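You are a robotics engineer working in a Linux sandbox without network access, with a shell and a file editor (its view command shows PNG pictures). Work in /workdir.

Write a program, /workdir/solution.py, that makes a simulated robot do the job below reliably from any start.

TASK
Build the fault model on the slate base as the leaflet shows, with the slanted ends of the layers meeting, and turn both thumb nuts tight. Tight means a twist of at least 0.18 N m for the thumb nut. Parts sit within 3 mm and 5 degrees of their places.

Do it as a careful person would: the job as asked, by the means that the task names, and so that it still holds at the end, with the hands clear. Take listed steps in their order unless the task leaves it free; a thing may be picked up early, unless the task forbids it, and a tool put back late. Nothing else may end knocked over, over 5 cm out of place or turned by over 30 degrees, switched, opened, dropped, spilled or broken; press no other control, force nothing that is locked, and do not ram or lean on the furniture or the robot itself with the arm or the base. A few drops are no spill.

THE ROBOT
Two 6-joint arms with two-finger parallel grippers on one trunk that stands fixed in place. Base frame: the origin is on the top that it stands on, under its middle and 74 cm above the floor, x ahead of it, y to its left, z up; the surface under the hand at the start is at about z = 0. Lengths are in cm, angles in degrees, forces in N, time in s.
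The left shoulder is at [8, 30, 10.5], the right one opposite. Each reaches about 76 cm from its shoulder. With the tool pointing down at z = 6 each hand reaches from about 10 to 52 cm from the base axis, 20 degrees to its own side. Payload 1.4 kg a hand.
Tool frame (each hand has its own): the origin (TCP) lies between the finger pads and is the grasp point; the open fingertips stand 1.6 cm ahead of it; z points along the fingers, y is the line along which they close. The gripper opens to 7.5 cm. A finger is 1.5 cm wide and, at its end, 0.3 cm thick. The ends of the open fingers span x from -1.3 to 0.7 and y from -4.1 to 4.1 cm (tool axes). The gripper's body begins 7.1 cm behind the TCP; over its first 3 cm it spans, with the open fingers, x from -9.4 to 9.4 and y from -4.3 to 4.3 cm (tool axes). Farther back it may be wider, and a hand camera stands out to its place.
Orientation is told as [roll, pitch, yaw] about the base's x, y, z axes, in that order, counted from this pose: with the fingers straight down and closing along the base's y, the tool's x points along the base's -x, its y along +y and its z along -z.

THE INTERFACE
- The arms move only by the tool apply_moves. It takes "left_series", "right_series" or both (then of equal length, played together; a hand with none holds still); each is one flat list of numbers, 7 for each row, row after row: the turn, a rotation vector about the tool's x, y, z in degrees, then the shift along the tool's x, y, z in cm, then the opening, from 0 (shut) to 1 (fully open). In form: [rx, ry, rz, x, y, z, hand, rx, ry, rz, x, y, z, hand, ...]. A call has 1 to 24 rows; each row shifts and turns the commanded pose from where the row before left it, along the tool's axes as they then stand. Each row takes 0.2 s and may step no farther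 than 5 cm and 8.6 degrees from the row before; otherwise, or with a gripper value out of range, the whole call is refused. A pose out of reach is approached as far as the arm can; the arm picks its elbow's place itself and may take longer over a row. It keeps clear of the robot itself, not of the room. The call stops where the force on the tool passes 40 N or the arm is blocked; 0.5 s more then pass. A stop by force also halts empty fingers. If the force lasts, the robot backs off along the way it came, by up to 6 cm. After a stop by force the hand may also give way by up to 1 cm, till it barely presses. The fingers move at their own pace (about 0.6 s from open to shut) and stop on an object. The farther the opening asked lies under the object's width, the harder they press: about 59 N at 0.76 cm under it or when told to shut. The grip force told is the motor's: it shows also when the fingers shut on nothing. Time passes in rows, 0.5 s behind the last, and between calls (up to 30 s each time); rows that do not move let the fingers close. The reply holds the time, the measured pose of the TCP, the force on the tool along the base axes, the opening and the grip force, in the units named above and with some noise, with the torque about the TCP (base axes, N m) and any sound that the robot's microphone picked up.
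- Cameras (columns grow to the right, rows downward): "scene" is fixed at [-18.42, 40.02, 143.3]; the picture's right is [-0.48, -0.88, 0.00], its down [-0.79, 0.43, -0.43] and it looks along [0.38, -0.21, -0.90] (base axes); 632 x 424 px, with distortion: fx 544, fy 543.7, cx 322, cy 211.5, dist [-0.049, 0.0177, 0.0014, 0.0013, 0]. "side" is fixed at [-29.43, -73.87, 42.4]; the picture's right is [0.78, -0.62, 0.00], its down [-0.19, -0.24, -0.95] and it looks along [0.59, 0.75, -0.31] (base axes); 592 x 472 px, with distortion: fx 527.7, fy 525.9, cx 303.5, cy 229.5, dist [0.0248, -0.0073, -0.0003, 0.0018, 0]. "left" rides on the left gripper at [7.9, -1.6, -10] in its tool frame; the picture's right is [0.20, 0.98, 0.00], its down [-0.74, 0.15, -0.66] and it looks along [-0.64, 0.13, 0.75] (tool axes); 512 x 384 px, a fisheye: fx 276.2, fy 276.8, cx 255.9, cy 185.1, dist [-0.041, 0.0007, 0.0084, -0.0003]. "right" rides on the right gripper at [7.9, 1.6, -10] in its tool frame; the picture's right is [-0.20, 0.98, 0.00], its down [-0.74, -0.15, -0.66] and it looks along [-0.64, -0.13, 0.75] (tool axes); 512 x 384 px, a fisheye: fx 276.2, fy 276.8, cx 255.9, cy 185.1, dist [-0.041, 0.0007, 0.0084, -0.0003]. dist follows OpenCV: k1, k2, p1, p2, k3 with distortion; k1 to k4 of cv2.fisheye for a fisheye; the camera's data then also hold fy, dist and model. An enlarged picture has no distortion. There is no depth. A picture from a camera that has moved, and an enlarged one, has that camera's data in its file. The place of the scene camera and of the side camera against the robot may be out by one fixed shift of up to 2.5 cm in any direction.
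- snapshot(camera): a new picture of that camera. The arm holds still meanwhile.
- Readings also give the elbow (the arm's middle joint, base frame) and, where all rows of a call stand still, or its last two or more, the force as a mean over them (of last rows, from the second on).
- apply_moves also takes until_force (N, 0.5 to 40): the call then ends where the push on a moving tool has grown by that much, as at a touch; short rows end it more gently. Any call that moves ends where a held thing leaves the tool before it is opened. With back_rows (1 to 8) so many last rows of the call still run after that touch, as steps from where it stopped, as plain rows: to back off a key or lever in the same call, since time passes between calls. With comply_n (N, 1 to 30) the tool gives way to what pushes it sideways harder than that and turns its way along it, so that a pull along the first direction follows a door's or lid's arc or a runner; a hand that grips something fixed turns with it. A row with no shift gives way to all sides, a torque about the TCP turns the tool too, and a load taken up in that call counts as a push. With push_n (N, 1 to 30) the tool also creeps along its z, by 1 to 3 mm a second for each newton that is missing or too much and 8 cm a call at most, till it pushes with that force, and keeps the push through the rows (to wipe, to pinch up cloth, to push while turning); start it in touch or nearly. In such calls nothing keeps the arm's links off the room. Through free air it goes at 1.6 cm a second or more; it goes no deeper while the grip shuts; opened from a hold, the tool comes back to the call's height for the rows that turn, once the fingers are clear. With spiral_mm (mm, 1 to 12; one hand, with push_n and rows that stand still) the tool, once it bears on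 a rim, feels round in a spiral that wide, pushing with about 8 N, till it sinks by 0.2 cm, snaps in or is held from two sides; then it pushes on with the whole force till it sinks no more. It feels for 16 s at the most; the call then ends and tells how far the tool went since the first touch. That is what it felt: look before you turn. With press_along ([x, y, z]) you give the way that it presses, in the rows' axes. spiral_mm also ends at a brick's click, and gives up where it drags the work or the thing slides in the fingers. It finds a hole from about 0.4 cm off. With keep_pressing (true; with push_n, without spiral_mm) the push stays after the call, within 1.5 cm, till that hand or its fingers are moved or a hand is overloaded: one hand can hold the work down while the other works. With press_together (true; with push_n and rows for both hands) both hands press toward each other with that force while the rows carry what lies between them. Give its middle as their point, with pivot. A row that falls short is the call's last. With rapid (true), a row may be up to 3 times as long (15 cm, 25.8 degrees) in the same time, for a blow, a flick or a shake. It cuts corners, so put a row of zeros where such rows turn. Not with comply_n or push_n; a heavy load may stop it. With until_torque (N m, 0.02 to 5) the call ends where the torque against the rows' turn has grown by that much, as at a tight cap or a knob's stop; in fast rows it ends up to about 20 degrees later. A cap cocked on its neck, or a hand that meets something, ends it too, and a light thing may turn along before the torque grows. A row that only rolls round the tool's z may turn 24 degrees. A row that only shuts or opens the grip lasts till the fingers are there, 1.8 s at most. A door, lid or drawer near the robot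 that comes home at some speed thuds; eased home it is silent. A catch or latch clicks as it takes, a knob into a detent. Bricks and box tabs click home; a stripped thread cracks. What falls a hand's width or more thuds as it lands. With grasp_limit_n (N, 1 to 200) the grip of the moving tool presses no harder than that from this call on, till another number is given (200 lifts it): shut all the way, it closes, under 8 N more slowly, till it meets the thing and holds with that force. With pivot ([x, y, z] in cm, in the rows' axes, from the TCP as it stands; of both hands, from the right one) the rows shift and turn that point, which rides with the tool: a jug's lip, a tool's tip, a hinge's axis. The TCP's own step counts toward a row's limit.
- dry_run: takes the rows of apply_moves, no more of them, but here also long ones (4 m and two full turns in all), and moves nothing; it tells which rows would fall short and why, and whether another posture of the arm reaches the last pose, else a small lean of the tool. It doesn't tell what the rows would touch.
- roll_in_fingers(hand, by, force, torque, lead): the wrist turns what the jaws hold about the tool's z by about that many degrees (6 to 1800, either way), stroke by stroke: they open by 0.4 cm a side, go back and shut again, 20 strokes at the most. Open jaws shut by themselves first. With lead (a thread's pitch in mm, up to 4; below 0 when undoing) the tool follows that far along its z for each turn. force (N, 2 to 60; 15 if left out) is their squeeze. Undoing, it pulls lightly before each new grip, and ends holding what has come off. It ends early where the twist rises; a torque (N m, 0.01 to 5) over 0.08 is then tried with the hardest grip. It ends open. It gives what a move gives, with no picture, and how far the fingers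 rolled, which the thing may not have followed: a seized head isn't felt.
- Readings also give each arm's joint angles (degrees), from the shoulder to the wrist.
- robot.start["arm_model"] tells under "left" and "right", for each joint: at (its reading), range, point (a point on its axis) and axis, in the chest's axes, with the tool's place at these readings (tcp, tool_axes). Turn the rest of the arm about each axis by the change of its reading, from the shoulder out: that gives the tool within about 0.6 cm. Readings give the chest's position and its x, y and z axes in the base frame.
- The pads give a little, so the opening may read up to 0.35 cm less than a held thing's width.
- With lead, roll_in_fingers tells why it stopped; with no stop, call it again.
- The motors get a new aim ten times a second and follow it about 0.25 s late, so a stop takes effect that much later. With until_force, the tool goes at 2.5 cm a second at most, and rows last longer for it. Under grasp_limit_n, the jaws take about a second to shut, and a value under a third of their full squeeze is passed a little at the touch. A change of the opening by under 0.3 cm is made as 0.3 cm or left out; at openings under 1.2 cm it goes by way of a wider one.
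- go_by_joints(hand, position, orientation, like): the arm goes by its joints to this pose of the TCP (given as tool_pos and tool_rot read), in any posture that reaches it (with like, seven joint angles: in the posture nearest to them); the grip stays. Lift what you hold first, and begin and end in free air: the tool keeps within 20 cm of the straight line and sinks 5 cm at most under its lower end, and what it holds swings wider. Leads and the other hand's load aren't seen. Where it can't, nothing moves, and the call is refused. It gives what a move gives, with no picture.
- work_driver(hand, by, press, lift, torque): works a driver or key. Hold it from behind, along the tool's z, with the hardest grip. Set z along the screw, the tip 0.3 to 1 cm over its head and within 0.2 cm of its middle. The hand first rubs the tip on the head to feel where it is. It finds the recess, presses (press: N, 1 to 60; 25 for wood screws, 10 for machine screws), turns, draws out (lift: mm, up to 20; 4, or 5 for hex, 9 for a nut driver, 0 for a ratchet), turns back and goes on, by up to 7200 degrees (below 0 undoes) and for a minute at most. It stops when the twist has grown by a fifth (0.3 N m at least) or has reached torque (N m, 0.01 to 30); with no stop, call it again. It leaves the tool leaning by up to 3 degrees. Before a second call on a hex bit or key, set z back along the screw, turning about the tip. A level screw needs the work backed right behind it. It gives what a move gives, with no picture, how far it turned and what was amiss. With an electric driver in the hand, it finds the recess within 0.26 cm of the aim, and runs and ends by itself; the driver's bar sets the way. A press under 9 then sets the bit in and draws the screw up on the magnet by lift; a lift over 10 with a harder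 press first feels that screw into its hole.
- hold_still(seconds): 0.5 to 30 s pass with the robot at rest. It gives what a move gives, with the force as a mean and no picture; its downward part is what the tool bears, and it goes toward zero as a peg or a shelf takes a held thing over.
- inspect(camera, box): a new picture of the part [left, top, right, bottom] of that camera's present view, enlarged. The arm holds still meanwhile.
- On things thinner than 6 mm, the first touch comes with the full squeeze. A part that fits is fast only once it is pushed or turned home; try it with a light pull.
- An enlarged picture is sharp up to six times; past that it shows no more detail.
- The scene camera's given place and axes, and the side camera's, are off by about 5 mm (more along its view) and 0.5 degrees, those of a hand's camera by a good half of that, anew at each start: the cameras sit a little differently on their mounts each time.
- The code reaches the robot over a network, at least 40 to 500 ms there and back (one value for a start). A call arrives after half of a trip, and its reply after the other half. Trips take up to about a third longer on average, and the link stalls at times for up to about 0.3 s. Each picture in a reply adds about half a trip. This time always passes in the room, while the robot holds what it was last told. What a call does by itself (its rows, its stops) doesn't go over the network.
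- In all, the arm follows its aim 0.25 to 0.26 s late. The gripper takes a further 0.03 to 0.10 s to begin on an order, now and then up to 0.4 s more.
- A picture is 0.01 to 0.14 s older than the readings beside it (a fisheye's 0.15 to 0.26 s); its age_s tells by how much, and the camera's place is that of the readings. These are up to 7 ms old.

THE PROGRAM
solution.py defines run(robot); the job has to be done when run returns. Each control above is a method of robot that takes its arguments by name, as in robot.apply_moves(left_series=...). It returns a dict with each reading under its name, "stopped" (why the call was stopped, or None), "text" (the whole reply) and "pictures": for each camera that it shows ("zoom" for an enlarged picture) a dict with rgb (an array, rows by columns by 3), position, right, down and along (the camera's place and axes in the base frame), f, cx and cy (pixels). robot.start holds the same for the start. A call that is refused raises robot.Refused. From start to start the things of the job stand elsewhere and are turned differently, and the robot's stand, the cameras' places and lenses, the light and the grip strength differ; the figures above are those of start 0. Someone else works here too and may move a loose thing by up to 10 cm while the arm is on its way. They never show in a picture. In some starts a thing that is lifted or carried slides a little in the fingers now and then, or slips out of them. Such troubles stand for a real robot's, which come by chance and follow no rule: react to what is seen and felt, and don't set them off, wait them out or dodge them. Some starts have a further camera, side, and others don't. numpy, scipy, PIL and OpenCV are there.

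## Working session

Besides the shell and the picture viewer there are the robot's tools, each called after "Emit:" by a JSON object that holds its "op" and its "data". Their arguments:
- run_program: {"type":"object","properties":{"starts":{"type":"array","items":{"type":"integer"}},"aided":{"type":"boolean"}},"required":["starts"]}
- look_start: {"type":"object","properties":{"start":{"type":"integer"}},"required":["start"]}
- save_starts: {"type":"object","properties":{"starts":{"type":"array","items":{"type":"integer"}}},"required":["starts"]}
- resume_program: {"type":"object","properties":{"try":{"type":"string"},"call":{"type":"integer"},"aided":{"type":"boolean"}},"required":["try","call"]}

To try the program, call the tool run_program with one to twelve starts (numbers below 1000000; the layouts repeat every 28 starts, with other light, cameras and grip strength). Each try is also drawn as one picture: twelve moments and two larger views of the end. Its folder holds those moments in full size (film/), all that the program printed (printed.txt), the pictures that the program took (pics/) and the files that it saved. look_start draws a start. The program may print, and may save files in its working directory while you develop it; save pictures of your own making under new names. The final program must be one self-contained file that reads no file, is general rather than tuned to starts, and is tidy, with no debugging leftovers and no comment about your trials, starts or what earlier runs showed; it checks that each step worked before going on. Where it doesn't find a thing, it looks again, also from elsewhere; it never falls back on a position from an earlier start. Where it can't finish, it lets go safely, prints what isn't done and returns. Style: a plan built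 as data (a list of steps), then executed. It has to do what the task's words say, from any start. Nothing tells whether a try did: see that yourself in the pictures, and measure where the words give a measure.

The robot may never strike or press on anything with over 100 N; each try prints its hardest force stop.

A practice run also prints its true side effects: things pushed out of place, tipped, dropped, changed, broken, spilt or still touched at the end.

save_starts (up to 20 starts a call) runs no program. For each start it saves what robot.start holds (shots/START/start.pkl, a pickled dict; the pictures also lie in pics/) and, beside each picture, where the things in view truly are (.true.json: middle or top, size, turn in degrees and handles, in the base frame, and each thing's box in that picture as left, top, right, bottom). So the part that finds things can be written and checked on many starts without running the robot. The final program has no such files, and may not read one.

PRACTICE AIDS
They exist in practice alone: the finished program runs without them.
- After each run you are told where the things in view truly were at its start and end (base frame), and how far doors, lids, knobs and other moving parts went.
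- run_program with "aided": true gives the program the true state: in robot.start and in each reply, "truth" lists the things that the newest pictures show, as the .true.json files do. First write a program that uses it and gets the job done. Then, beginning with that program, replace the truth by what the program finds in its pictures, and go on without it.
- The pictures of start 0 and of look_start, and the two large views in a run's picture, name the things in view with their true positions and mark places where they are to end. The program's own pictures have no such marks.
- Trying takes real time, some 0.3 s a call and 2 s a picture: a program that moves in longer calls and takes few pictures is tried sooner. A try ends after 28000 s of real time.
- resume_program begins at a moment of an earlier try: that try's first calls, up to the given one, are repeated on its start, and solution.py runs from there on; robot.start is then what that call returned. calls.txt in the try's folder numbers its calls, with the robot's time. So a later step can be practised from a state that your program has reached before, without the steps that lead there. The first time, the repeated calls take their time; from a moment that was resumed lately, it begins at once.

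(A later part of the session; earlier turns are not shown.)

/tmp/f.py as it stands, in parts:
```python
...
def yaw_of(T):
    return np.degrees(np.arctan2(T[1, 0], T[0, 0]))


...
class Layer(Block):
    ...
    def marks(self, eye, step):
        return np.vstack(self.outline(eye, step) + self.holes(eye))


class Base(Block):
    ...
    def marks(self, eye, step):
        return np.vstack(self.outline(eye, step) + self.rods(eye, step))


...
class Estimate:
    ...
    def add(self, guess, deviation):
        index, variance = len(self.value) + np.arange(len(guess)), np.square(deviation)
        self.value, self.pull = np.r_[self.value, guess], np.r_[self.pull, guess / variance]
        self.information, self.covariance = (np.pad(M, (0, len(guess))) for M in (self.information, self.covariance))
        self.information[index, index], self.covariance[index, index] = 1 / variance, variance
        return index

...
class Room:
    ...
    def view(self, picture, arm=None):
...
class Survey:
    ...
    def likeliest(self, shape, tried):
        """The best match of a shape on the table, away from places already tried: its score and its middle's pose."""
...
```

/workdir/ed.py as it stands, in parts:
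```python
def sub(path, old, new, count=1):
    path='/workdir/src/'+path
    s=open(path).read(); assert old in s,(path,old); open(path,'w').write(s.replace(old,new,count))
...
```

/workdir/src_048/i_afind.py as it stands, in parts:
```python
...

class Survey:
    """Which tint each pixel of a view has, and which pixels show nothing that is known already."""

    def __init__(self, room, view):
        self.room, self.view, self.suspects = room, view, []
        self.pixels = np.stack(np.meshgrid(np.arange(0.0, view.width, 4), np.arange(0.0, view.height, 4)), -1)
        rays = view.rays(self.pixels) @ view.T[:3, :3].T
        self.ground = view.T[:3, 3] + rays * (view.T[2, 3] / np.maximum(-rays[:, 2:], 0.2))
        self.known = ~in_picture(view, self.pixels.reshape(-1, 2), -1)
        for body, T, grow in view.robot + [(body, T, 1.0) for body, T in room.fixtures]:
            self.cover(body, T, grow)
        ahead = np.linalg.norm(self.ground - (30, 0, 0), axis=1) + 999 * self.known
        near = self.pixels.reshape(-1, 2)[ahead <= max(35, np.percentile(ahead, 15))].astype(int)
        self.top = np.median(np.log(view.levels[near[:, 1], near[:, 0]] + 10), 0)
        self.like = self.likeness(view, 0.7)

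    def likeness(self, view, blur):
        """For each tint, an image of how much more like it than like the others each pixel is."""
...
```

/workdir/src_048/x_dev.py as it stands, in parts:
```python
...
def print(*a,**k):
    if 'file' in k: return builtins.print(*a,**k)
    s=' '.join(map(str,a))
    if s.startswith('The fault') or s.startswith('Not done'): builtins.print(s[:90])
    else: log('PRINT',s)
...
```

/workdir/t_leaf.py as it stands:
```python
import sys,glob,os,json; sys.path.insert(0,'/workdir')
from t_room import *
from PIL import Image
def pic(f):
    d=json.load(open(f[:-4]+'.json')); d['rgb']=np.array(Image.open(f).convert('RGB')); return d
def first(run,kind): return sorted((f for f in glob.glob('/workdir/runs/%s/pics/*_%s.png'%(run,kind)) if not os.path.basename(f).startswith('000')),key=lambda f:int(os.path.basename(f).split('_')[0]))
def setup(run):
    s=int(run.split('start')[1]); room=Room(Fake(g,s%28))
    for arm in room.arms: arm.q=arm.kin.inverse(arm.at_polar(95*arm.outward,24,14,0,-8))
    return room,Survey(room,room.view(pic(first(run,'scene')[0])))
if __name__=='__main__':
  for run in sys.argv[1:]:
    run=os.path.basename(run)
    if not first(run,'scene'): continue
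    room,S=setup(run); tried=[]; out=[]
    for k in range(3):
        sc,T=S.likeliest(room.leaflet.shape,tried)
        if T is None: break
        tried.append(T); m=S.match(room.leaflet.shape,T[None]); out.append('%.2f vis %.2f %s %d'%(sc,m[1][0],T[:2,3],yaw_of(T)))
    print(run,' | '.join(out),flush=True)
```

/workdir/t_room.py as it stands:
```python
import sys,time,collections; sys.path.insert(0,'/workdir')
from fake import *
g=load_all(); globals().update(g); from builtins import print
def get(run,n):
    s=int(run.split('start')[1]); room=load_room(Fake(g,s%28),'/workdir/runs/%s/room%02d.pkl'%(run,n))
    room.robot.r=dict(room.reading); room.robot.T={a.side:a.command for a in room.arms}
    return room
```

```bash
cd /workdir && cat src/m_plan.py; cat src/e_room.py; cat final.py; cat build.sh
```

```text
# ---------------------------------------------------------------- the job

ATTEMPTS = 12


def seat_below(room, thing, T):
    """The seat over which a thing at pose T hangs on its own rods, or None."""
    for seat in thing.shape.seats() if room.base.placed and not thing.shape.upside_down else ():
        miss = offset(room.base.T @ seat, T)
        if np.hypot(*miss[3:5]) < 1.0 and abs(miss[2]) * thing.shape.has_ends < 8 and T[2, 3] < INNER_TOP - 0.15:
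            return seat
    return None


def draw_back(room, arm):
    """Open a hand that holds nothing, or a nut that the thread may have taken; lift it straight out of the work."""
    thing = arm.load
    seat = thing and seat_below(room, thing, arm.tool @ inv(arm.grasp))
    if thing and abs(arm.opening - thing.shape.width) > 0.6:
        print("The %s has left the fingers." % thing.name)
        arm.load = None
        thing.tumble(arm.tool[:3, 3])
    if seat is not None and arm.load not in room.layers:
        arm.load, thing.base, thing.seat = None, room.base, seat
    if not arm.load and arm.aperture == 0:
        arm.set_jaws(min(FULL_OPENING, arm.opening + 1.5))
    at_rods = not room.base.placed or np.hypot(*(arm.tool[:2, 3] - room.base.centre[:2])) < 17
    rise = (HOVER if at_rods else LIFT) + FINGER_REACH + 0.5 - arm.tool[2, 3]
    if rise > 0.5:
        arm.trim, start = np.zeros(3), arm.tool
        pivot = (start @ inv(arm.grasp) if arm.load else start)[:3, 3]
        path = [arm.eased(shift(z=z) @ start, pivot + z * UP) for z in np.linspace(0, rise, 2 + int(rise / 1.2))[1:]]
        arm.follow([T for T in path if T is not None])


def refind_load(room, arm):
    """Measure how a thing lies in the fingers, though it may have slid or turned in them."""
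    view, grasp = room.snapshot(arm), arm.grasp
    for angle in (0, 15, -15, 30, -30, 45, -45, 0):
        arm.grasp = grasp @ about(FINGER_REACH * UP, (0, angle, 0, 0, 0, 0))
        if room.see_load(view, 9 * IN_FINGERS):
            return


def recover(room):
    """Get both hands empty and clear of the work, and see anew where things are."""
    room.rest(1.0)
    for arm in room.arms:
        draw_back(room, arm)
    search(room, [room.base])
    for arm in room.arms:
        if arm.load:
            refind_load(room, arm)
            set_down(room, arm)
            park(arm)


def look_round(room):
    for arm in room.arms:
        draw_back(room, arm)
    find(room, room.base, room.leaflet)


def find_parts(room):
    if room.missing():
        search(room, room.missing())


def stand_clear(room):
    for arm in room.arms:
        park(arm)


def make_plan(room):
    """The steps in the leaflet's order, each as its words, what does it, and with what."""
    return ([("find the base and the leaflet", look_round, ())]
            + [("get to know the %s arm" % arm.side, calibrate, (arm,)) for arm in room.arms]
            + [("read the base's label", read_label, ()), ("find the parts", find_parts, ())]
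            + [("put the %s on its rods" % layer.name, build_layer, (layer,)) for layer in room.layers]
            + [("screw the %s thumb nut tight" % name, fasten, (side,)) for name, side in (("left", -1), ("right", 1))]
            + [("take the hands clear", stand_clear, ())])


def perform(room, words, action, arguments):
    """Carry out a step, beginning anew with empty hands after any trouble; whether it worked."""
    for attempt in range(ATTEMPTS):
        log("==", words, attempt, room.reading["time_s"], "real", round(time.time() - DEV["t0"]))  # dev
        try:
            if attempt:
                recover(room)
            action(room, *arguments)
            return True
        except Exception as trouble:
            print("Trouble with the step to %s: %s" % (words, trouble))
            log("TROUBLE", room.reading["time_s"], trouble if isinstance(trouble, Trouble) else traceback.format_exc())  # dev
            checkpoint(room)  # dev
    return False


def run(robot):
    room = Room(robot)
    plan = make_plan(room)
    for number, step in enumerate(plan):
        if not perform(room, *step):
            perform(room, "let go", recover, ())
            print("Not done: " + "; ".join(words for words, _, _ in plan[number:]) + ".")
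            return
        checkpoint(room)  # dev
    print("The fault model is built and both thumb nuts are tight.")
# ---------------------------------------------------------------- the robot's shape

FULL_OPENING = 7.5
CAMERA = np.array([7.9, 1.6, -10.0])


class Balls:
    """A body made of balls, given as rows of x, y, z and radius."""

    def __init__(self, rows):
        self.centres, self.radii = rows[:, :3], rows[:, 3]

    def height(self, points):
        return (cdist(points, self.centres) - self.radii).min(1)

    def hides(self, eye, points, grow=0.0):
        rays = points - eye
        length = np.linalg.norm(rays, axis=1, keepdims=True)
        along = rays / length @ (self.centres - eye).T
        nearest = np.clip(along, 0, length)
        beside = ((self.centres - eye) ** 2).sum(1) - 2 * along * nearest + nearest ** 2
        return (beside < (self.radii + grow) ** 2).any(1)


def chain(a, b, n):
    return np.linspace(np.array(a, float), np.array(b, float), n)


def moved(T, balls):
    """Balls carried to a pose, or to each of many."""
    centres = balls[:, :3] @ np.swapaxes(T[..., :3, :3], -1, -2) + T[..., None, :3, 3]
    return np.concatenate([centres, np.broadcast_to(balls[:, 3:], centres.shape[:-1] + (1,))], -1)


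@functools.lru_cache
def hand_balls(opening):
    """Balls in the tool's frame that cover the fingers, body, motor and camera."""
    y = opening / 2
    finger = np.vstack([chain((0.35, y + 0.2, 1.3, 0.3), (0.0, y + 1.1, -6.0, 1.3), 7),
                        chain((-0.5, y + 0.2, 1.3, 0.3), (-4.0, y + 0.9, -5.0, 1.3), 6),
                        chain((-6.3, y + 1.0, -6.4, 1.3), (-8.5, y + 1.0, -6.8, 1.3), 2)])
    body = [(x, v, -8.3, 1.4) for x in np.linspace(-8.4, -0.3, 6) for v in (-3.2, -1.6, 0, 1.6, 3.2)]
    rest = [(-4.4, 0, -11.5, 3.3), (-4.4, 0, -15, 3.6), (-8, 0, -10.5, 2), (8.3, 1.6, -10.6, 1.8),
            (8.3, -1.6, -10.6, 1.8)]
    return np.vstack([finger, finger * (1, -1, 1, 1), body, rest, chain((0, 0, -12, 1.2), (6, 0, -11.2, 1.6), 4)])


def hand_solids(opening):
    """The fingers and the gripper's body, as they block the hand camera's view."""
    outline = ((0.6, 1.6, 0.3), (-0.7, 1.6, 0.3), (0.9, -7, 2.3), (-6.6, -7, 2.3))
    fingers = [Solid([(x, side * (opening / 2 + t), z) for x, z, thick in outline for t in (0, thick)])
               for side in (-1, 1)]
    return fingers + [box((-9.4, 0.9), (-4.5, 4.5), (-20, -6.0))]


def link_balls(kin, frames):
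    """Balls along the upper arm and forearm, and round the wrist and its motor."""
    shoulder, elbow, bend, wrist = kin.points[1:5]
    links = (chain((*shoulder, 5.5), (*elbow, 5.5), 5), chain((*elbow + (6, 0, 6), 5), (*bend, 4.5), 5),
             np.array([(*wrist, 5.5), (*wrist + (5.7, 0, 0), 4.6)]))
    return np.concatenate([moved(frames[..., i + 1, :, :], balls) for i, balls in enumerate(links)], -2)


def column(*rings):
    """The hull of level rings, each given as x, y, z and radius."""
    return Solid(np.vstack([arc_marks(ring[:3], ring[3], 10)[:, :3] for ring in rings]))


def fixed_solids(feet):
    """The camera's mast, and the arms' feet with their plates."""
    solids = [column((0, 0, 0, 5.7), (0, 0, 5, 5.7), (0, 0, 11, 3.7)), column((0, 0, 10, 2.9), (-22, 0, 60, 4.0))]
    for x, y, _ in feet:
        solids += [box((x - 3.8, x + 3.8), (y - 10.2, y + 10.2), (0, 0.4)), column((x, y, 0, 4.0), (x, y, 8, 4.0))]
    return solids


def guarded_bodies(feet):
    """About the space round its trunk and feet that the robot keeps its hands out of."""
    balls = [(0, 0, 3, 4.8), (0, 0, 11, 3.8), (-3, 0, 17, 3.8)] + [(x + 0.4, y, 9.8, 6.2) for x, y, _ in feet]
    return [Balls(np.array(balls))] + [box((x - 3.4, x + 4), (y - 11, y + 11), (-9, 6.7)) for x, y, _ in feet]


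def clearance(balls, obstacles):
    """How far each ball keeps off the obstacles, which are pairs of a body and its pose."""
    least = np.full(len(balls), 99.0)
    for body, T in obstacles:
        least = np.minimum(least, body.height(apply(inv(T), balls[:, :3])))
    return least - balls[:, 3]
"""Build the final solution.py: no dev lines."""
import glob,re,ast,builtins
parts=[''.join(l for l in open(f) if not l.rstrip().endswith('# dev')).rstrip('\n')+'\n' for f in sorted(glob.glob('/workdir/src/[a-w]_*.py'))]
s='\n\n'.join(parts); tree=ast.parse(s)
known=set(dir(builtins))
for n in ast.walk(tree):
    if isinstance(n,(ast.FunctionDef,ast.ClassDef)): known.add(n.name)
    elif isinstance(n,ast.Name) and not isinstance(n.ctx,ast.Load): known.add(n.id)
    elif isinstance(n,ast.arg): known.add(n.arg)
    elif isinstance(n,ast.alias): known.add(n.asname or n.name)
    elif isinstance(n,ast.ExceptHandler): known.add(n.name)
used={n.id for n in ast.walk(tree) if isinstance(n,ast.Name) and isinstance(n.ctx,ast.Load)}
attrs={n.attr for n in ast.walk(tree) if isinstance(n,ast.Attribute) and isinstance(n.ctx,ast.Load)}
sets={n.attr for n in ast.walk(tree) if isinstance(n,ast.Attribute) and not isinstance(n.ctx,ast.Load)}
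print('undefined',used-known,'\nunused',(known-set(dir(builtins))-used-attrs)|(sets-attrs),'\nlong',[k+1 for k,l in enumerate(s.split('\n')) if len(l)>120], len(s.split('\n')))
import sys
open(sys.argv[1] if len(sys.argv)>1 else '/workdir/solution.py','w').write(s)
#!/bin/bash
# usage: build.sh files...   (a_.. to h_.. are always included)
cd /workdir/src; python3 - "$@" <<'Q'
import sys,glob
fs=sorted(glob.glob('[a-w]_*.py'))+sys.argv[1:]
open('/workdir/solution.py','w').write('\n\n'.join(open(f).read().rstrip('\n')+'\n' for f in fs))
Q
```

```bash
cd /workdir && python3 - <<'E'
from ed import *
sub('i_afind.py','''        self.like = self.likeness(view, 0.7)
''','''        self.like = dict(self.likeness(view, 0.7), printed=print_density(view))
''')
sub('i_afind.py','''class Survey:
''','''def print_density(view):
    """An image of how thickly fine dark lines lie round each pixel, from 0 to 1."""
    light = np.log(cv2.GaussianBlur(view.levels, (0, 0), 0.7) + 10).mean(2)
    ink = cv2.morphologyEx(light, cv2.MORPH_BLACKHAT, np.ones((5, 5))) > 0.06
    return np.minimum(cv2.GaussianBlur(np.float32(ink), (0, 0), 3) / 0.3, 1)


class Survey:
''')
E
ls shots/ | head -40; ls shots/0 shots/0/pics | head -20; python3 -c "
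import json,glob
d=json.load(open(glob.glob('/workdir/shots/0/pics/*scene*.true.json')[0]))
print(type(d)); 
for t in (d if isinstance(d,list) else d.get('things',d)): 
    if 'leaf' in str(t): print(t)
"; ls runs | tail -60 | tr '\n' ' '
```

```text
0
1
10
11
12
13
14
15
16
17
18
19
2
20
21
22
23
24
25
26
27
3
4
5
6
7
8
9
90
shots/0:
pics
start.pkl

shots/0/pics:
000_left.json
000_left.png
000_left.true.json
000_right.json
000_right.png
000_right.true.json
000_scene.json
000_scene.png
000_scene.true.json
000_side.json
000_side.png
000_side.true.json
<class 'dict'>
{'name': 'leaflet', 'centre': [62.7, 7.4, 13.3], 'size': [42.0, 19.3, 26.5], 'yaw': -94.0, 'tilt': 0, 'foot_top_z': [0.0, 26.5], 'box': [199, 70, 364, 204]}
031_start108 032_start108 033_start115 034_start120 035_start131 036_start131 037_start116 038_start116 039_start116 040_start131 041_start120 042_start196 042_start197 042_start198 042_start199 042_start200 042_start201 042_start202 042_start203 042_start204 042_start205 042_start206 042_start207 043_start197 043_start199 043_start205 044_start197 045_start208 045_start209 045_start210 045_start211 045_start212 045_start213 045_start214 045_start215 045_start216 045_start217 045_start218 045_start219 046_start220 046_start221 046_start222 046_start223 046_start226 046_start227 046_start231 046_start235 047_start231 048_start248 048_start249 048_start250 048_start251 048_start252 048_start253 048_start254 048_start255 048_start256 048_start257 048_start258 048_start259 
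```

```bash
cd /workdir && cat > t_leaf2.py <<'E'
import sys,glob,os,json; sys.path.insert(0,'/workdir')
from t_leaf import *
def truth(s):
    for f in glob.glob('/workdir/shots/%d/pics/*.true.json'%(s%28)):
        d=json.load(open(f))
        for t in d.get('things',d):
            if t['name']=='leaflet': return t
L=Leaflet
face=L.FACE; mid=L.middle
grid=np.array([mid+u*(face[1]-face[0])/2+v*(face[3]-face[0])/2 for u in np.linspace(-0.85,0.85,9) for v in np.linspace(-0.85,0.85,6)])
for run in sys.argv[1:]:
    run=os.path.basename(run)
    if not first(run,'scene'): continue
    room,S=setup(run); t=truth(int(run.split('start')[1])); sh=room.leaflet.shape
    rim=sh.marks(None,4.0)[:,:3]-mid
    line=run
    for name,tints,inside,around in (('old',('cream',),mid+0.94*rim,mid+1.09*rim),('pr',('printed',),grid,mid+1.12*rim),('pr2',('printed',),np.vstack([mid+0.88*rim,mid+0.5*rim[::2]]),mid+1.15*rim)):
        sh.tints,sh.inside,sh.around=tints,inside,around
        tried=[]; out=[]
        for k in range(2):
            sc,T=S.likeliest(sh,tried)
            if T is None: break
            tried.append(T); out.append('%.2f %4.1f %3d'%(sc,np.hypot(*(T[:2,3]-t['centre'][:2])),yaw_of(T)-t['yaw']))
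        line+='  %s: '%name+' | '.join(out)
    print(line,flush=True)
E
ls -d runs/04[2568]_* | OMP_NUM_THREADS=1 xargs -P 6 -n 4 python3 t_leaf2.py 2>&1 | sort
```

```text
                                                                        ~^^^^^^^^^^
                                                                        ~^^^^^^^^^^
                                                                        ~^^^^^^^^^^
    tried.append(T); out.append('%.2f %4.1f %3d'%(sc,np.hypot(*(T[:2,3]-t['centre'][:2])),yaw_of(T)-t['yaw']))
    tried.append(T); out.append('%.2f %4.1f %3d'%(sc,np.hypot(*(T[:2,3]-t['centre'][:2])),yaw_of(T)-t['yaw']))
    tried.append(T); out.append('%.2f %4.1f %3d'%(sc,np.hypot(*(T[:2,3]-t['centre'][:2])),yaw_of(T)-t['yaw']))
  File "/workdir/t_leaf2.py", line 23, in <module>
  File "/workdir/t_leaf2.py", line 23, in <module>
  File "/workdir/t_leaf2.py", line 23, in <module>
042_start196  old: 0.83  0.7  -2 | 0.45 13.0  -2  pr: 0.69  3.4   2 | 0.57 108.0   6  pr2: 0.71  5.2  -2 | 0.55  9.4  -2
042_start197  old: 0.73  4.3  -1 | 0.45  9.9  -1  pr: 0.70  2.2  -1 | 0.53  7.7  11  pr2: 0.72  2.2  -1 | 0.51  6.9  -9
042_start198  old: 0.66  1.7  -3 | 0.49 105.8   5  pr: 0.73  1.3   1 | 0.57  8.9   9  pr2: 0.73  1.3  -3 | 0.55  8.9  25
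042_start199  old: 0.73  1.7  -2 | 0.47 10.8  -2  pr: 0.67  1.1 -10 | 0.48  6.6   2  pr2: 0.66  1.1 -10 | 0.49  8.0  22
042_start200  old: 0.55  2.0  -6 | 0.41  7.7   2  pr: 0.71  3.5   2 | 0.48  8.5 -18  pr2: 0.69  2.8  -2 | 0.48  7.7  -2
042_start204  old: 0.85  0.8  -1 | 0.48 13.6  -1  pr: 0.75  1.6  -1 | 0.52  7.1  11  pr2: 0.82  1.6  -1 | 0.58  8.9  -9
042_start205  old: 0.70  1.3   1 | 0.41 10.6   1  pr: 0.72  1.4  -7 | 0.50  7.7  -3  pr2: 0.70  1.4  -3 | 0.53  7.7  -3
042_start206  old: 0.65  3.3   1 | 0.44 46.7  -7  pr: 0.72  4.3   5 | 0.51 93.7  33  pr2: 0.72  5.4   1 | 0.49  3.3  -3
042_start207  old: 0.70  1.7  -1 | 0.46  8.1  -1  pr: 0.69  1.5  -9 | 0.51  8.5  -5  pr2: 0.70  2.5  -5 | 0.54  9.6  -9
045_start208  old: 0.67  3.3  -1 | 0.46 14.0   3  pr: 0.71  1.3  -1 | 0.51 10.3   3  pr2: 0.68  3.2  -5 | 0.56  6.1  -1
045_start209  old: 0.73  2.3  -2 | 0.48 10.7  -2  pr: 0.73  1.9   2 | 0.54  6.3  14  pr2: 0.74  3.0  -2 | 0.54  4.7  -6
045_start210  old: 0.82  1.2   0 | 0.55 15.6   0  pr: 0.72  2.0   4 | 0.51  8.0   4  pr2: 0.76  0.6   0 | 0.54  7.3  -4
045_start211  old: 0.77  1.1   1 | 0.52 10.4  13  pr: 0.67  1.1  -3 | 0.50  8.2  -3  pr2: 0.70  1.1  -3 | 0.51  8.2 -11
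045_start216  old: 0.79  0.9  -1 | 0.47  9.6  -1  pr: 0.73  3.6  -1 | 0.59  4.9  -5  pr2: 0.71  3.6  -1 | 0.57  4.9  -5
045_start217  old: 0.74  1.5  -1 | 0.49  7.6  -1  pr: 0.74  1.5  -1 | 0.56  9.5  15  pr2: 0.73  1.5  -5 | 0.54  6.8  19
045_start218  old: 0.76  1.6  -1 | 0.44  8.9  11  pr: 0.69  3.1  -9 | 0.53  9.4  -5  pr2: 0.71  2.5  -9 | 0.53  8.8  -1
045_start219  old: 0.73  1.0  -3 | 0.45 20.6  -3  pr: 0.75  1.6  -7 | 0.54 89.2  -3  pr2: 0.77  1.6  -3 | 0.53 10.1  -3
046_start220  old: 0.72  2.0  -2 | 0.47 11.3  -2  pr: 0.71  1.4  -2 | 0.53  8.2  -6  pr2: 0.74  2.2 -14 | 0.53  5.4  -6
046_start221  old: 0.75  1.8  -1 | 0.65 13.4 -13  pr: 0.68  1.1  -9 | 0.57  7.6  -1  pr2: 0.69  2.6  -5 | 0.58  7.7  -1
046_start222  old: 0.63  0.8   0 | 0.47  7.1   0  pr: 0.73  1.3   0 | 0.57  8.4   0  pr2: 0.71  3.5  -4 | 0.58  5.1   0
046_start223  old: 0.83  0.3  -1 | 0.49 13.3  -5  pr: 0.68  1.8  -9 | 0.51  9.4  19  pr2: 0.71  2.4  -9 | 0.52  7.4  -5
046_start226  old: 0.69  1.7  -3 | 0.54 14.9   1  pr: 0.68  2.9   1 | 0.55  7.5   5  pr2: 0.72  0.2  -3 | 0.53  7.5  -3
046_start227  old: 0.68  1.7   2 | 0.50  8.8  10  pr: 0.65  0.4  -6 | 0.48  7.2  -2  pr2: 0.66  0.4   2 | 0.51  9.0  -6
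046_start231  old: 0.66  1.5   3 | 0.48 109.5   3  pr: 0.69  5.0  11 | 0.56  4.7 -13  pr2: 0.70  1.8  -1 | 0.54 86.1  -1
046_start235  old: 0.79  0.9  -1 | 0.49 11.5   3  pr: 0.69  1.5  -5 | 0.51  8.1  -9  pr2: 0.71  2.1  -9 | 0.57  5.6  -5
048_start248  old: 0.86  2.0  -2 | 0.50 11.3  -6  pr: 0.75  2.2 -10 | 0.54  5.4   2  pr2: 0.76  0.8  -2 | 0.55  8.4 -10
048_start249  old: 0.62  3.7   3 | 0.45  9.1  -5  pr: 0.71  2.4  -1 | 0.56  7.7  -5  pr2: 0.69  1.5  -5 | 0.55  6.6  -1
048_start250  old: 0.71  2.2   0 | 0.46  7.0   0  pr: 0.70  2.2   0 | 0.53  7.1  -4  pr2: 0.73  1.0  -4 | 0.54  8.0   0
048_start251  old: 0.75  2.7  -1 | 0.47 12.2  -1  pr: 0.73  1.2  -9 | 0.52  8.3 -17  pr2: 0.69  1.2  -9 | 0.51  6.5   3
048_start252  old: 0.80  0.9  -2 | 0.44 14.2  -2  pr: 0.71  1.3   2 | 0.53 97.4   6  pr2: 0.75  1.3  -2 | 0.55  8.1  -6
048_start253  old: 0.78  2.4  -1 | 0.45  8.9  -5  pr: 0.75  2.5  -5 | 0.58  6.9  15  pr2: 0.76  2.5  -5 | 0.53 11.4  -9
048_start254  old: 0.54  1.7   1 | 0.46 16.4 -31  pr: 0.68  2.3   1 | 0.57 92.4   5  pr2: 0.63  1.7   5 | 0.56 95.2   1
048_start255  old: 0.63  1.4   2 | 0.40 10.2  -2  pr: 0.70  0.4  -6 | 0.50  7.5  10  pr2: 0.70  0.4  -6 | 0.50  8.0  22
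048_start256  old: 0.68  2.4   2 | 0.45 12.9  -2  pr: 0.65  2.0   2 | 0.50 10.9   6  pr2: 0.68  2.0  -2 | 0.51  6.9   2
Traceback (most recent call last):
Traceback (most recent call last):
Traceback (most recent call last):
TypeError: 'NoneType' object is not subscriptable
TypeError: 'NoneType' object is not subscriptable
TypeError: 'NoneType' object is not subscriptable
```

```bash
cd /workdir && python3 - <<'E'
import json,glob
for s in range(28):
    names=set()
    for f in glob.glob('/workdir/shots/%d/pics/*.true.json'%s):
        d=json.load(open(f))
        for t in d.get('things',d): 
            if 'leaf' in t['name']: names.add((t['name'],tuple(t.get('centre',())),t.get('yaw')))
    print(s,names)
E
ls runs/048_start259 | head -20
```

```text
0 {('leaflet', (62.7, 7.4, 13.3), -94.0)}
1 {('leaflet', (62.3, -19.9, 13.3), -79.0)}
2 {('leaflet', (61.3, -17.4, 13.3), -85.0)}
3 {('leaflet', (61.9, 7.8, 13.3), -90.0)}
4 {('leaflet', (58.9, 32.6, 13.3), -86.0)}
5 set()
6 {('leaflet', (60.9, 7.9, 13.3), -93.0)}
7 {('leaflet', (64.8, -14.5, 13.3), -87.0)}
8 {('leaflet', (63.7, 21.6, 13.3), -95.0)}
9 {('leaflet', (61.4, 16.8, 13.3), -101.0)}
10 {('leaflet', (64.7, -17.7, 13.3), -93.0)}
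11 {('leaflet', (59.9, 10.4, 13.3), -87.0)}
12 {('leaflet', (64.5, 12.3, 13.3), -83.0)}
13 {('leaflet', (64.2, -1.0, 13.3), -86.0)}
14 {('leaflet', (61.9, 16.0, 13.3), -80.0)}
15 {('leaflet', (62.3, 8.8, 13.3), -89.0)}
16 set()
17 set()
18 set()
19 {('leaflet', (63.7, -0.4, 13.3), -90.0)}
20 {('leaflet', (64.2, 8.6, 13.3), -91.0)}
21 {('leaflet', (61.5, -8.6, 13.3), -83.0)}
22 {('leaflet', (64.8, -5.0, 13.3), -91.0)}
23 {('leaflet', (61.3, 12.0, 13.3), -85.0)}
24 {('leaflet', (62.7, -0.2, 13.3), -94.0)}
25 {('leaflet', (60.1, -5.9, 13.3), -83.0)}
26 {('leaflet', (60.9, -9.0, 13.3), -96.0)}
27 {('leaflet', (61.8, 23.1, 13.3), -91.0)}
calls.txt
film
film.png
pics
printed.txt
solution.py
```

```bash
cd /workdir && python3 - <<'E'
s=open('t_leaf2.py').read()
s=s.replace("            if t['name']=='leaflet': return t\n","            if t['name']=='leaflet': return t\n    return {'centre':(62,0,0),'yaw':-90}\n")
i=s.index("    for name,tints"); j=s.index("\n",i)
s=s[:i]+"""    S.like['mix']=0.5*(S.like['cream']+S.like['printed']); S.like['max']=np.maximum(S.like['cream'],S.like['printed'])
    for name,tints,inside,around in (('old',('cream',),mid+0.94*rim,mid+1.09*rim),('mix',('mix',),mid+0.92*rim,mid+1.1*rim),('max',('max',),mid+0.92*rim,mid+1.1*rim),('maxg',('max',),np.vstack([mid+0.92*rim,mid+0.5*rim[::2]]),mid+1.1*rim)):"""+s[j:]
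open('t_leaf2.py','w').write(s)
E
ls -d runs/04[2568]_* | OMP_NUM_THREADS=1 xargs -P 6 -n 4 python3 t_leaf2.py 2>&1 | sort | sed 's/_start/ /'
```

```text
042 196  old: 0.83  0.7  -2 | 0.45 13.0  -2  mix: 0.58  2.1  -2 | 0.40  9.4  -2  max: 0.59  2.1  -2 | 0.53 59.6  -6  maxg: 0.59  2.1  -2 | 0.53  8.0  -6
042 197  old: 0.73  4.3  -1 | 0.45  9.9  -1  mix: 0.54  3.0  -5 | 0.40  9.7   7  max: 0.63  3.7   3 | 0.49  4.3  11  maxg: 0.63  3.7   3 | 0.55  4.3  11
042 198  old: 0.66  1.7  -3 | 0.49 105.8   5  mix: 0.55  1.7   1 | 0.43  6.0  25  max: 0.65  1.7   1 | 0.51  6.6  21  maxg: 0.65  1.7   1 | 0.54  6.6  21
042 199  old: 0.73  1.7  -2 | 0.47 10.8  -2  mix: 0.55  1.1 -10 | 0.44  6.6  -2  max: 0.60  1.1 -10 | 0.45  6.6  -2  maxg: 0.60  1.1 -10 | 0.47  8.1 -14
042 200  old: 0.55  2.0  -6 | 0.41  7.7   2  mix: 0.57  2.0  -6 | 0.40  7.7   2  max: 0.59  2.0  -2 | 0.47 41.3 -22  maxg: 0.59  2.0  -2 | 0.45 32.1 -10
042 201  old: 0.81 15.0 -10 | 0.52  5.3  -6  mix: 0.53 16.0 -10 | 0.40 18.8  -6  max: 0.59 17.5  -6 | 0.49 18.8  -6  maxg: 0.59 17.5  -6 | 0.52 18.8  -6
042 202  old: 0.63  1.5   5 | 0.44  6.5  -3  mix: 0.61  1.5  -3 | 0.42 12.3   1  max: 0.65  0.6  -7 | 0.44  7.9  -3  maxg: 0.67  0.6  -7 | 0.49  7.9  -3
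042 203  old: 0.56  1.9  -1 | 0.49  9.2  -1  mix: 0.53  1.5  -5 | 0.37  9.2  -1  max: 0.59  1.5  -5 | 0.43 25.0   7  maxg: 0.61  1.5   7 | 0.49 89.8   7
042 204  old: 0.85  0.8  -1 | 0.48 13.6  -1  mix: 0.60  0.8  -1 | 0.39 12.1  -5  max: 0.62  0.8  -5 | 0.53 59.6  23  maxg: 0.63  2.6  -5 | 0.48  5.3 -13
042 205  old: 0.70  1.3   1 | 0.41 10.6   1  mix: 0.55  1.3  -3 | 0.39  6.4   4  max: 0.64  1.3  -3 | 0.42 11.1   1  maxg: 0.64  1.3  -3 | 0.47  6.4   4
042 206  old: 0.65  3.3   1 | 0.44 46.7  -7  mix: 0.56  3.3   1 | 0.37  5.8  29  max: 0.62  4.3   1 | 0.45 96.5  33  maxg: 0.63  4.3   1 | 0.51 90.5  13
042 207  old: 0.70  1.7  -1 | 0.46  8.1  -1  mix: 0.57  0.6  -1 | 0.40  7.9   7  max: 0.70  0.6  -1 | 0.44  7.7 -32  maxg: 0.70  0.6  -1 | 0.49  7.9   3
045 208  old: 0.67  3.3  -1 | 0.46 14.0   3  mix: 0.60  2.0  -1 | 0.43 13.6  -1  max: 0.77  1.3  -1 | 0.49 44.3 -21  maxg: 0.77  1.3  -1 | 0.49 44.3 -21
045 209  old: 0.73  2.3  -2 | 0.48 10.7  -2  mix: 0.57  2.3  -2 | 0.40  6.0  -6  max: 0.62  1.5   6 | 0.46 92.0  -2  maxg: 0.62  1.5   6 | 0.51 102.1   2
045 210  old: 0.82  1.2   0 | 0.55 15.6   0  mix: 0.59  1.2   0 | 0.43  6.7  20  max: 0.64  1.2   0 | 0.49  6.7  20  maxg: 0.64  1.2   0 | 0.52  6.7  16
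045 211  old: 0.77  1.1   1 | 0.52 10.4  13  mix: 0.58  1.1  -7 | 0.42 12.7   5  max: 0.64  1.1   1 | 0.44 24.8  -7  maxg: 0.63  1.1  -3 | 0.48  8.2  -3
045 212  old: 0.67 11.0  -2 | 0.41  2.1  -6  mix: 0.57 11.0  -2 | 0.37 23.1 -10  max: 0.64 11.0   2 | 0.45 73.9  -6  maxg: 0.64 11.0   2 | 0.50 14.3  14
045 213  old: 0.80 11.0  -6 | 0.49 18.5  -6  mix: 0.60 12.5  -6 | 0.38 11.8 -10  max: 0.64 12.5  -6 | 0.48 19.9   6  maxg: 0.63 12.5  -6 | 0.52 16.1  -6
045 214  old: 0.74 15.3   2 | 0.45 28.4  -2  mix: 0.57 13.9   2 | 0.40 20.2  18  max: 0.63 15.3  -6 | 0.50 101.2  -6  maxg: 0.63 15.3  -6 | 0.49 18.0 -22
045 215  old: 0.64  2.2   2 | 0.49 11.8  -2  mix: 0.58  2.2  -2 | 0.39  9.0 -14  max: 0.69  3.1  -2 | 0.42 65.1  10  maxg: 0.66  3.1  -2 | 0.45  7.3  -2
045 216  old: 0.79  0.9  -1 | 0.47  9.6  -1  mix: 0.61  0.9  -1 | 0.43  7.8  -5  max: 0.62  3.6  -1 | 0.51  4.8  -1  maxg: 0.62  3.6  -1 | 0.55  4.8  -1
045 217  old: 0.74  1.5  -1 | 0.49  7.6  -1  mix: 0.55  1.5  -1 | 0.41  6.2  15  max: 0.63  1.5  -1 | 0.51 96.4  -5  maxg: 0.63  1.5  -1 | 0.53 96.4  -5
045 218  old: 0.76  1.6  -1 | 0.44  8.9  11  mix: 0.51  1.6   3 | 0.40  6.8  -1  max: 0.71  1.0  -1 | 0.49  8.2   3  maxg: 0.74  1.0  -1 | 0.53  8.2   3
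045 219  old: 0.73  1.0  -3 | 0.45 20.6  -3  mix: 0.60  1.0  -3 | 0.44  8.9   9  max: 0.57  1.6  -7 | 0.49 96.7 -11  maxg: 0.57  1.6  -7 | 0.46 10.3   9
046 220  old: 0.72  2.0  -2 | 0.47 11.3  -2  mix: 0.55  0.8  -6 | 0.37  8.4  -2  max: 0.68  2.5  -2 | 0.43 89.9  -6  maxg: 0.69  2.5  -2 | 0.44  6.4 -14
046 221  old: 0.75  1.8  -1 | 0.65 13.4 -13  mix: 0.57  1.1  -1 | 0.51  7.4   3  max: 0.78  1.1  -1 | 0.55  7.4  -1  maxg: 0.78  1.1  -1 | 0.58  7.4  -1
046 222  old: 0.63  0.8   0 | 0.47  7.1   0  mix: 0.58  1.0   0 | 0.40  8.0   0  max: 0.72  1.3   0 | 0.50 95.9   0  maxg: 0.73  1.3   0 | 0.52  6.6   8
046 223  old: 0.83  0.3  -1 | 0.49 13.3  -5  mix: 0.54  1.8  -9 | 0.39 13.3  -5  max: 0.68  1.8   3 | 0.45 10.8  -5  maxg: 0.67  1.8   3 | 0.48  9.3  -1
046 226  old: 0.69  1.7  -3 | 0.54 14.9   1  mix: 0.56  0.2  -3 | 0.41 14.9   9  max: 0.70  3.2   1 | 0.53  6.0  21  maxg: 0.71  3.2   1 | 0.53  6.0  21
046 227  old: 0.68  1.7   2 | 0.50  8.8  10  mix: 0.55  1.7  -6 | 0.41  9.2  30  max: 0.65  1.7  -6 | 0.49  6.4  10  maxg: 0.65  0.4  -6 | 0.48  8.0  26
046 231  old: 0.66  1.5   3 | 0.48 109.5   3  mix: 0.53  0.3   3 | 0.39  7.9   3  max: 0.53  0.3  11 | 0.51 81.2   7  maxg: 0.56  5.0  11 | 0.49 94.0  -1
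046 235  old: 0.79  0.9  -1 | 0.49 11.5   3  mix: 0.58  0.6  -5 | 0.41 12.7 -13  max: 0.72  0.6  -1 | 0.56 67.8  -1  maxg: 0.72  0.6  -1 | 0.49  7.7   7
048 248  old: 0.86  2.0  -2 | 0.50 11.3  -6  mix: 0.61  2.0  -2 | 0.38 13.1 -10  max: 0.68  0.8  -6 | 0.47 69.4 -22  maxg: 0.68  0.8  -6 | 0.45  8.1  -2
048 249  old: 0.62  3.7   3 | 0.45  9.1  -5  mix: 0.52  3.7  -1 | 0.39  7.7  -9  max: 0.74  3.5   3 | 0.55  7.7  -9  maxg: 0.74  3.5   3 | 0.56  7.7  -9
048 250  old: 0.71  2.2   0 | 0.46  7.0   0  mix: 0.60  0.8   0 | 0.41  8.5  -4  max: 0.65  2.2  -4 | 0.50 91.4  -8  maxg: 0.65  2.2  -4 | 0.49  7.7  -4
048 251  old: 0.75  2.7  -1 | 0.47 12.2  -1  mix: 0.57  1.2  -5 | 0.39  8.8  -1  max: 0.58  1.2  -5 | 0.45 24.0   3  maxg: 0.58  1.2  -5 | 0.49  6.5   3
048 252  old: 0.80  0.9  -2 | 0.44 14.2  -2  mix: 0.63  0.9  -2 | 0.39 14.2  -2  max: 0.68  2.0  -2 | 0.49 85.4  -2  maxg: 0.68  2.0  -2 | 0.52  6.1 -18
048 253  old: 0.78  2.4  -1 | 0.45  8.9  -5  mix: 0.58  3.3  -1 | 0.44  5.4  15  max: 0.65  2.5  -1 | 0.47  7.8  -1  maxg: 0.65  2.5  -1 | 0.53  7.8  -1
048 254  old: 0.54  1.7   1 | 0.46 16.4 -31  mix: 0.54  2.2   1 | 0.37  9.6  25  max: 0.70  1.7   1 | 0.44 96.6   1  maxg: 0.70  1.7   1 | 0.50 93.8   1
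048 255  old: 0.63  1.4   2 | 0.40 10.2  -2  mix: 0.53  1.7  -6 | 0.40  6.6   2  max: 0.67  1.1  -2 | 0.46  6.6  10  maxg: 0.67  1.1  -2 | 0.49 11.9   2
048 256  old: 0.68  2.4   2 | 0.45 12.9  -2  mix: 0.55  2.1   6 | 0.40  7.9   6  max: 0.62  2.1  10 | 0.49 108.9  -2  maxg: 0.63  2.1  10 | 0.50  7.9   6
048 257  old: 0.71 14.6 -10 | 0.47 26.6 -10  mix: 0.56 14.2  -6 | 0.41 21.9  -6  max: 0.61 15.7  -6 | 0.47 17.7  -6  maxg: 0.61 15.7  -6 | 0.48 17.7  -6
048 258  old: 0.67  0.6  -3 | 0.37  8.3   9  mix: 0.54  0.6  -3 | 0.37  8.3   9  max: 0.66  0.6   1 | 0.65 99.1   1  maxg: 0.68  2.1   1 | 0.54  5.6  17
048 259  old: 0.43 102.6   3 | 0.40 54.6 -25  mix: 0.43  2.3  -1 | 0.37 99.7   3  max: 0.60  3.5   3 | 0.49 56.3 -25  maxg: 0.65  3.5   3 | 0.48 92.6  11
```

```bash
cd /workdir && sed -n 1,228p src/d_fit.py
```

```text
# ---------------------------------------------------------------- fitting outlines to pictures


def nudge(d):
    """The pose of a small turn (degrees) and shift."""
    return pose(rot(d[:3]), d[3:])


def about(point, d):
    """A turn about a point, and a shift."""
    return shift(*point) @ nudge(d) @ shift(*-point)


def offset(A, B):
    D = inv(A) @ B
    return np.r_[rotvec(D), D[:3, 3]]


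def adjoint(T):
    """Carries a small turn and shift out of frame T."""
    R, A = T[:3, :3], np.zeros((6, 6))
    A[:3, :3] = A[3:, 3:] = R
    A[3:, :3] = np.cross(np.eye(3), T[:3, 3]) @ R * (np.pi / 180)
    return A


def leeway(*deviations):
    """The covariance of independent turns about, and shifts along, a frame's axes."""
    return np.diag(np.square(deviations))


def sample(image, pixels):
    pixels = np.asarray(pixels, np.float32)
    return cv2.remap(image, pixels[..., 0], pixels[..., 1], cv2.INTER_LINEAR, borderMode=cv2.BORDER_REPLICATE)


def in_picture(view, pixels, border=3):
    x, y = pixels[..., 0], pixels[..., 1]
    inside = (x > border) & (y > border) & (x < view.width - 1 - border) & (y < view.height - 1 - border)
    if view.model == "fisheye":
        inside &= np.hypot(x - view.width / 2, y - view.height / 2) < 0.53 * view.width
    return inside


def unhidden(view, points, blockers):
    """Which points (camera frame) a view shows."""
    keep = in_picture(view, view.pixels(points)) & (points[:, 2] > 1)
    for solid, at, grow in blockers:
        back = inv(at)
        keep &= ~solid.hides(back[:3, 3], apply(back, points), grow)
    return keep


def visible_marks(view, shape, T, blockers, spacing):
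    """Marks on the edges of a shape at pose T (camera frame) that no blocker hides."""
    eye = inv(T)[:3, 3]
    marks = shape.marks(eye, spacing * np.linalg.norm(eye - shape.middle) / view.f[0])
    return marks[unhidden(view, apply(T, marks[:, :3]), blockers)]


def marks_in_view(view, marks, T):
    pixels = view.pixels(apply(T, marks[:, :3]))
    along = view.pixels(apply(T, marks[:, :3] + 0.02 * marks[:, 3:6])) - pixels
    along /= np.maximum(np.linalg.norm(along, axis=1, keepdims=True), 1e-9)
    return pixels, along, along[:, ::-1] * (1, -1)


def find_steps(view, pixels, along, normal, reach, blur):
    """The steps in colour across each mark: their distances from it and their weights."""
    pad = int(4 * blur) + 2
    s = np.arange(-reach - pad, reach + pad + 0.1, 0.5)
    grid = pixels[:, None] + s[None, :, None] * normal[:, None]
    profile = np.mean([sample(view.levels, grid + t * blur * along[:, None]) for t in (-1.5, -0.5, 0.5, 1.5)], 0)
    sharp, broad = (ndimage.gaussian_filter1d(profile, k * blur, axis=1, order=1) * blur * n
                    for k, n in ((1.2, 5.0), (4.0, 10.0)))
    slope = np.linalg.norm(sharp, axis=2)
    left, mid, right = slope[:, :-2], slope[:, 1:-1], slope[:, 2:]
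    peak = (mid > left) & (mid >= right) & (np.abs(s[1:-1]) <= reach)
    where = s[1:-1] + 0.25 * (left - right) / np.minimum(left - 2 * mid + right, -1e-6)
    sharp, broad = (np.linalg.norm(g / (profile + 30), axis=2)[:, 1:-1] for g in (sharp, broad))
    power = np.sqrt(sharp * np.minimum(broad, 2 * sharp)) * peak
    best = np.argsort(-power, axis=1)[:, :5]
    power = np.take_along_axis(power, best, 1)
    return np.take_along_axis(where, best, 1) * (power > 0), power ** 2 / (power ** 2 + 0.12 ** 2)


class Fit:
    """A pose in the camera's frame, and what the picture tells about it; found is how well each mark met an edge.

    T respects the prior pose; free is where the picture alone would put it.
    """

    def __init__(self, T, free=None, information=None, marks=np.zeros((0, 7)), found=np.zeros(0)):
        self.T, self.free, self.information, self.marks, self.found = T, free, information, marks, found
        self.count, self.weights = len(marks), marks[:, 6] / (marks[:, 6].sum() + 1e-9)
        self.score = self.weights @ found

    def evidence(self, shape):
        """Above zero where the edges that tell a shape from its likes were found."""
        return (self.weights * (self.found - 0.45))[self.marks[:, 0] < shape.telling].sum()

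    def likeness(self, shape):
        """About 1 where the shape lies just so, and less for one that is the wrong way up or round."""
        return (self.score + min(self.evidence(shape), 0.12)) * min(1, self.count / 50)

    def rightness(self, shape):
        """Tells which way round a shape lies."""
        return self.score + self.evidence(shape) / 2

    def merit(self, shape):
        """Tells a shape from its twin."""
        return self.score + 2 * self.evidence(shape)


def fit_edges(view, shape, T, prior, covariance, reach, blockers, blur):
    """Move a shape from pose T (camera frame) till its edges lie on those in the picture."""
    stiff = np.linalg.inv(covariance)
    fine = 0.8 * blur
    widths = [max(fine, w) for w in (reach / 1.5, reach / 2.5, reach / 4.5)] + [1.3 * fine, fine]
    for stage, width in enumerate(widths):
        marks = visible_marks(view, shape, T, blockers, 5 * blur)
        if len(marks) < 8:
            return Fit(T)
        pixels, along, normal = marks_in_view(view, marks, T)
        where, weight = find_steps(view, pixels, along, normal, max(reach if stage == 0 else 2.5 * width, 2.5), blur)
        J = np.stack([((view.pixels(apply(T @ nudge(d), marks[:, :3])) - pixels) * normal).sum(1) / 0.01
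                      for d in 0.01 * np.eye(6)], 1)
        away, d = offset(prior, T), np.zeros(6)
        for _ in range(5):
            miss = where - (J @ d)[:, None]
            pull = weight * np.exp(-0.5 * (miss / width) ** 2)
            total = pull.sum(1)
            w = marks[:, 6] * total / (total + 0.3) / width ** 2
            information = J.T @ (J * w[:, None])
            aim = (pull * miss).sum(1) / np.maximum(total, 1e-9)
            d += np.linalg.solve(information + stiff, J.T @ (w * aim) - stiff @ (away + d))
        T = T @ nudge(d)
    found = (weight * np.exp(-0.5 * ((where - (J @ d)[:, None]) / (1.5 * fine)) ** 2)).max(1)
    free = T @ nudge(np.linalg.solve(information + leeway(*[0.3] * 3, *[1.0] * 3), stiff @ (away + d)))
    return Fit(T, free, information, marks, found)


def edge_scores(view, marks, T, moves, blur):
    """How well the marks lie on edges for each move (camera frame) of the shape at pose T."""
    key = "tensor %.1f" % blur
    if not hasattr(view, key):
        smooth = cv2.GaussianBlur(np.log(view.levels + 30), (0, 0), blur)
        gx, gy = (cv2.Sobel(smooth, cv2.CV_32F, *d) * (0.3 * blur) for d in ((1, 0), (0, 1)))
        setattr(view, key, np.dstack([(gx * gx).sum(2), (gx * gy).sum(2), (gy * gy).sum(2)]))
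    normal = marks_in_view(view, marks, T)[2]
    points = np.einsum("kij,nj->kni", moves[:, :3, :3], apply(T, marks[:, :3])) + moves[:, None, :3, 3]
    pixels = view.pixels(points)
    g = sample(getattr(view, key), pixels)
    nx, ny = normal.T
    across = g[..., 0] * nx * nx + 2 * g[..., 1] * nx * ny + g[..., 2] * ny * ny
    across = np.maximum(0, 3 * across - 2 * (g[..., 0] + g[..., 2]))
    return np.average(across / (across + 0.15 ** 2) * in_picture(view, pixels), axis=1, weights=marks[:, 6])


def coverage(view, shape, T, colour, shifts=np.zeros((1, 2))):
    """The sum of an image over a shape's silhouette, for each of some shifts in pixels."""
    outline = view.pixels(apply(T, shape.solid.corners))
    pitch, mask = np.ptp(outline, axis=0).max() / 24, np.zeros((25, 25), np.uint8)
    cv2.fillConvexPoly(mask, cv2.convexHull(np.int32((outline - outline.min(0)) / pitch * 16)), 1, shift=4)
    return sample(colour, outline.min(0) + pitch * np.argwhere(mask.T) + shifts[:, None]).sum(1) * pitch ** 2


def search_edges(view, shape, poses, span, blockers, blur, count=3, colour=None):
    """The best few places of a shape within span pixels of some poses, which differ only in how they are turned.

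    colour is an image that is 1 where the shape's colour is seen, and -1 where another is.
    """
    steps = np.arange(-span, span + 0.1, 2.0 * blur)
    centre = apply(poses[0], shape.middle)
    right = np.cross((0, 1, 0), centre)
    right /= np.linalg.norm(right)
    down = np.cross(centre, right) / np.linalg.norm(centre)
    shifts = np.stack(np.meshgrid(steps, steps, indexing="ij"), -1).reshape(-1, 2)
    moves = np.tile(np.eye(4), (len(shifts), 1, 1))
    moves[:, :3, :3] = Rotation.from_rotvec(shifts @ (down, -right) / view.f[0]).as_matrix()
    scores, covered = np.zeros((len(poses), len(moves))), np.ones((len(poses), len(moves)))
    if colour is not None:
        covered = np.maximum([coverage(view, shape, P, colour, shifts) for P in poses], 1e-6)
    for k, P in enumerate(poses):
        marks = visible_marks(view, shape, P, blockers, 8 * blur) if covered[k].max() > 0.6 * covered.max() else ()
        if len(marks) >= 8:
            scores[k] = edge_scores(view, marks, P, moves, 1.6 * blur) * covered[k]
    scores = scores.reshape(len(poses), len(steps), -1)
    peaks = (scores * (scores == ndimage.maximum_filter(scores, 5))).ravel()
    return [moves[i % len(moves)] @ poses[i // len(moves)] for i in np.argsort(-peaks)[:count]]


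def either_way(shape, T, swivel, slack):
    """A shape either way up and round at a pose: each time the shape, its pose and the covariance of that."""
    for way_up, angle in itertools.product((shape, shape.turned_over()), shape.ways_round):
        A = adjoint(shift(*way_up.middle))
        yield way_up, T @ about(way_up.middle, (0, 0, angle, 0, 0, 0)), A @ leeway(*[swivel] * 3, *[slack] * 3) @ A.T


def fit_freely(view, shape, T, covariance, blockers):
    """Fit a shape whose pose is only roughly known."""
    fit, reach = Fit(T), 0.17 * shape.width * view.f[0] / np.linalg.norm(T[:3, 3])
    for share in (1.0, 0.5, 0.5):
        fit = fit_edges(view, shape, fit.T, fit.T, covariance, share * reach, blockers, 2.6 * share * view.blur)
    return fit


def locate(view, shape, T, covariance, blockers=()):
    """The best fit of a shape that is expected at pose T (camera frame) with the given covariance."""
    centre = apply(T, shape.middle)
    across = np.eye(3) - np.outer(centre, centre) / (centre @ centre)
    J = across @ T[:3, :3] @ adjoint(shift(*-shape.middle))[3:]
    scale = view.f[0] / np.linalg.norm(centre)
    span = 2.5 * scale * math.sqrt(np.linalg.eigvalsh(J @ covariance @ J.T)[-1])
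    swivel = min(2.0 * math.sqrt(covariance[2, 2]), 15.0) if shape.has_ends else 0.0
    angles = np.linspace(-swivel, swivel, 1 + 2 * math.ceil(swivel / 3))
    turns = [about(shape.middle, (0, 0, angle, 0, 0, 0)) for angle in angles]
    blur, best = view.blur, Fit(T)
    for _ in range(4):
        starts = [(best.T, 2.5 * blur), (best.T, np.clip(span, 5 * blur, 9 * blur))]
        if span > 7 * blur or swivel > 3:
            places = search_edges(view, shape, best.T @ turns, span, blockers, max(1.5 * blur, span / 24))
            starts += [(S, 6 * blur) for S in places]
        fits = [fit_edges(view, shape, S, T, covariance, reach, blockers, blur) for S, reach in starts]
        before, best = best, max([best] + fits, key=lambda fit: fit.score)
        if span < 20 * blur or best.score > 0.9 or best.score < before.score + 0.02:
            break
    return best
```

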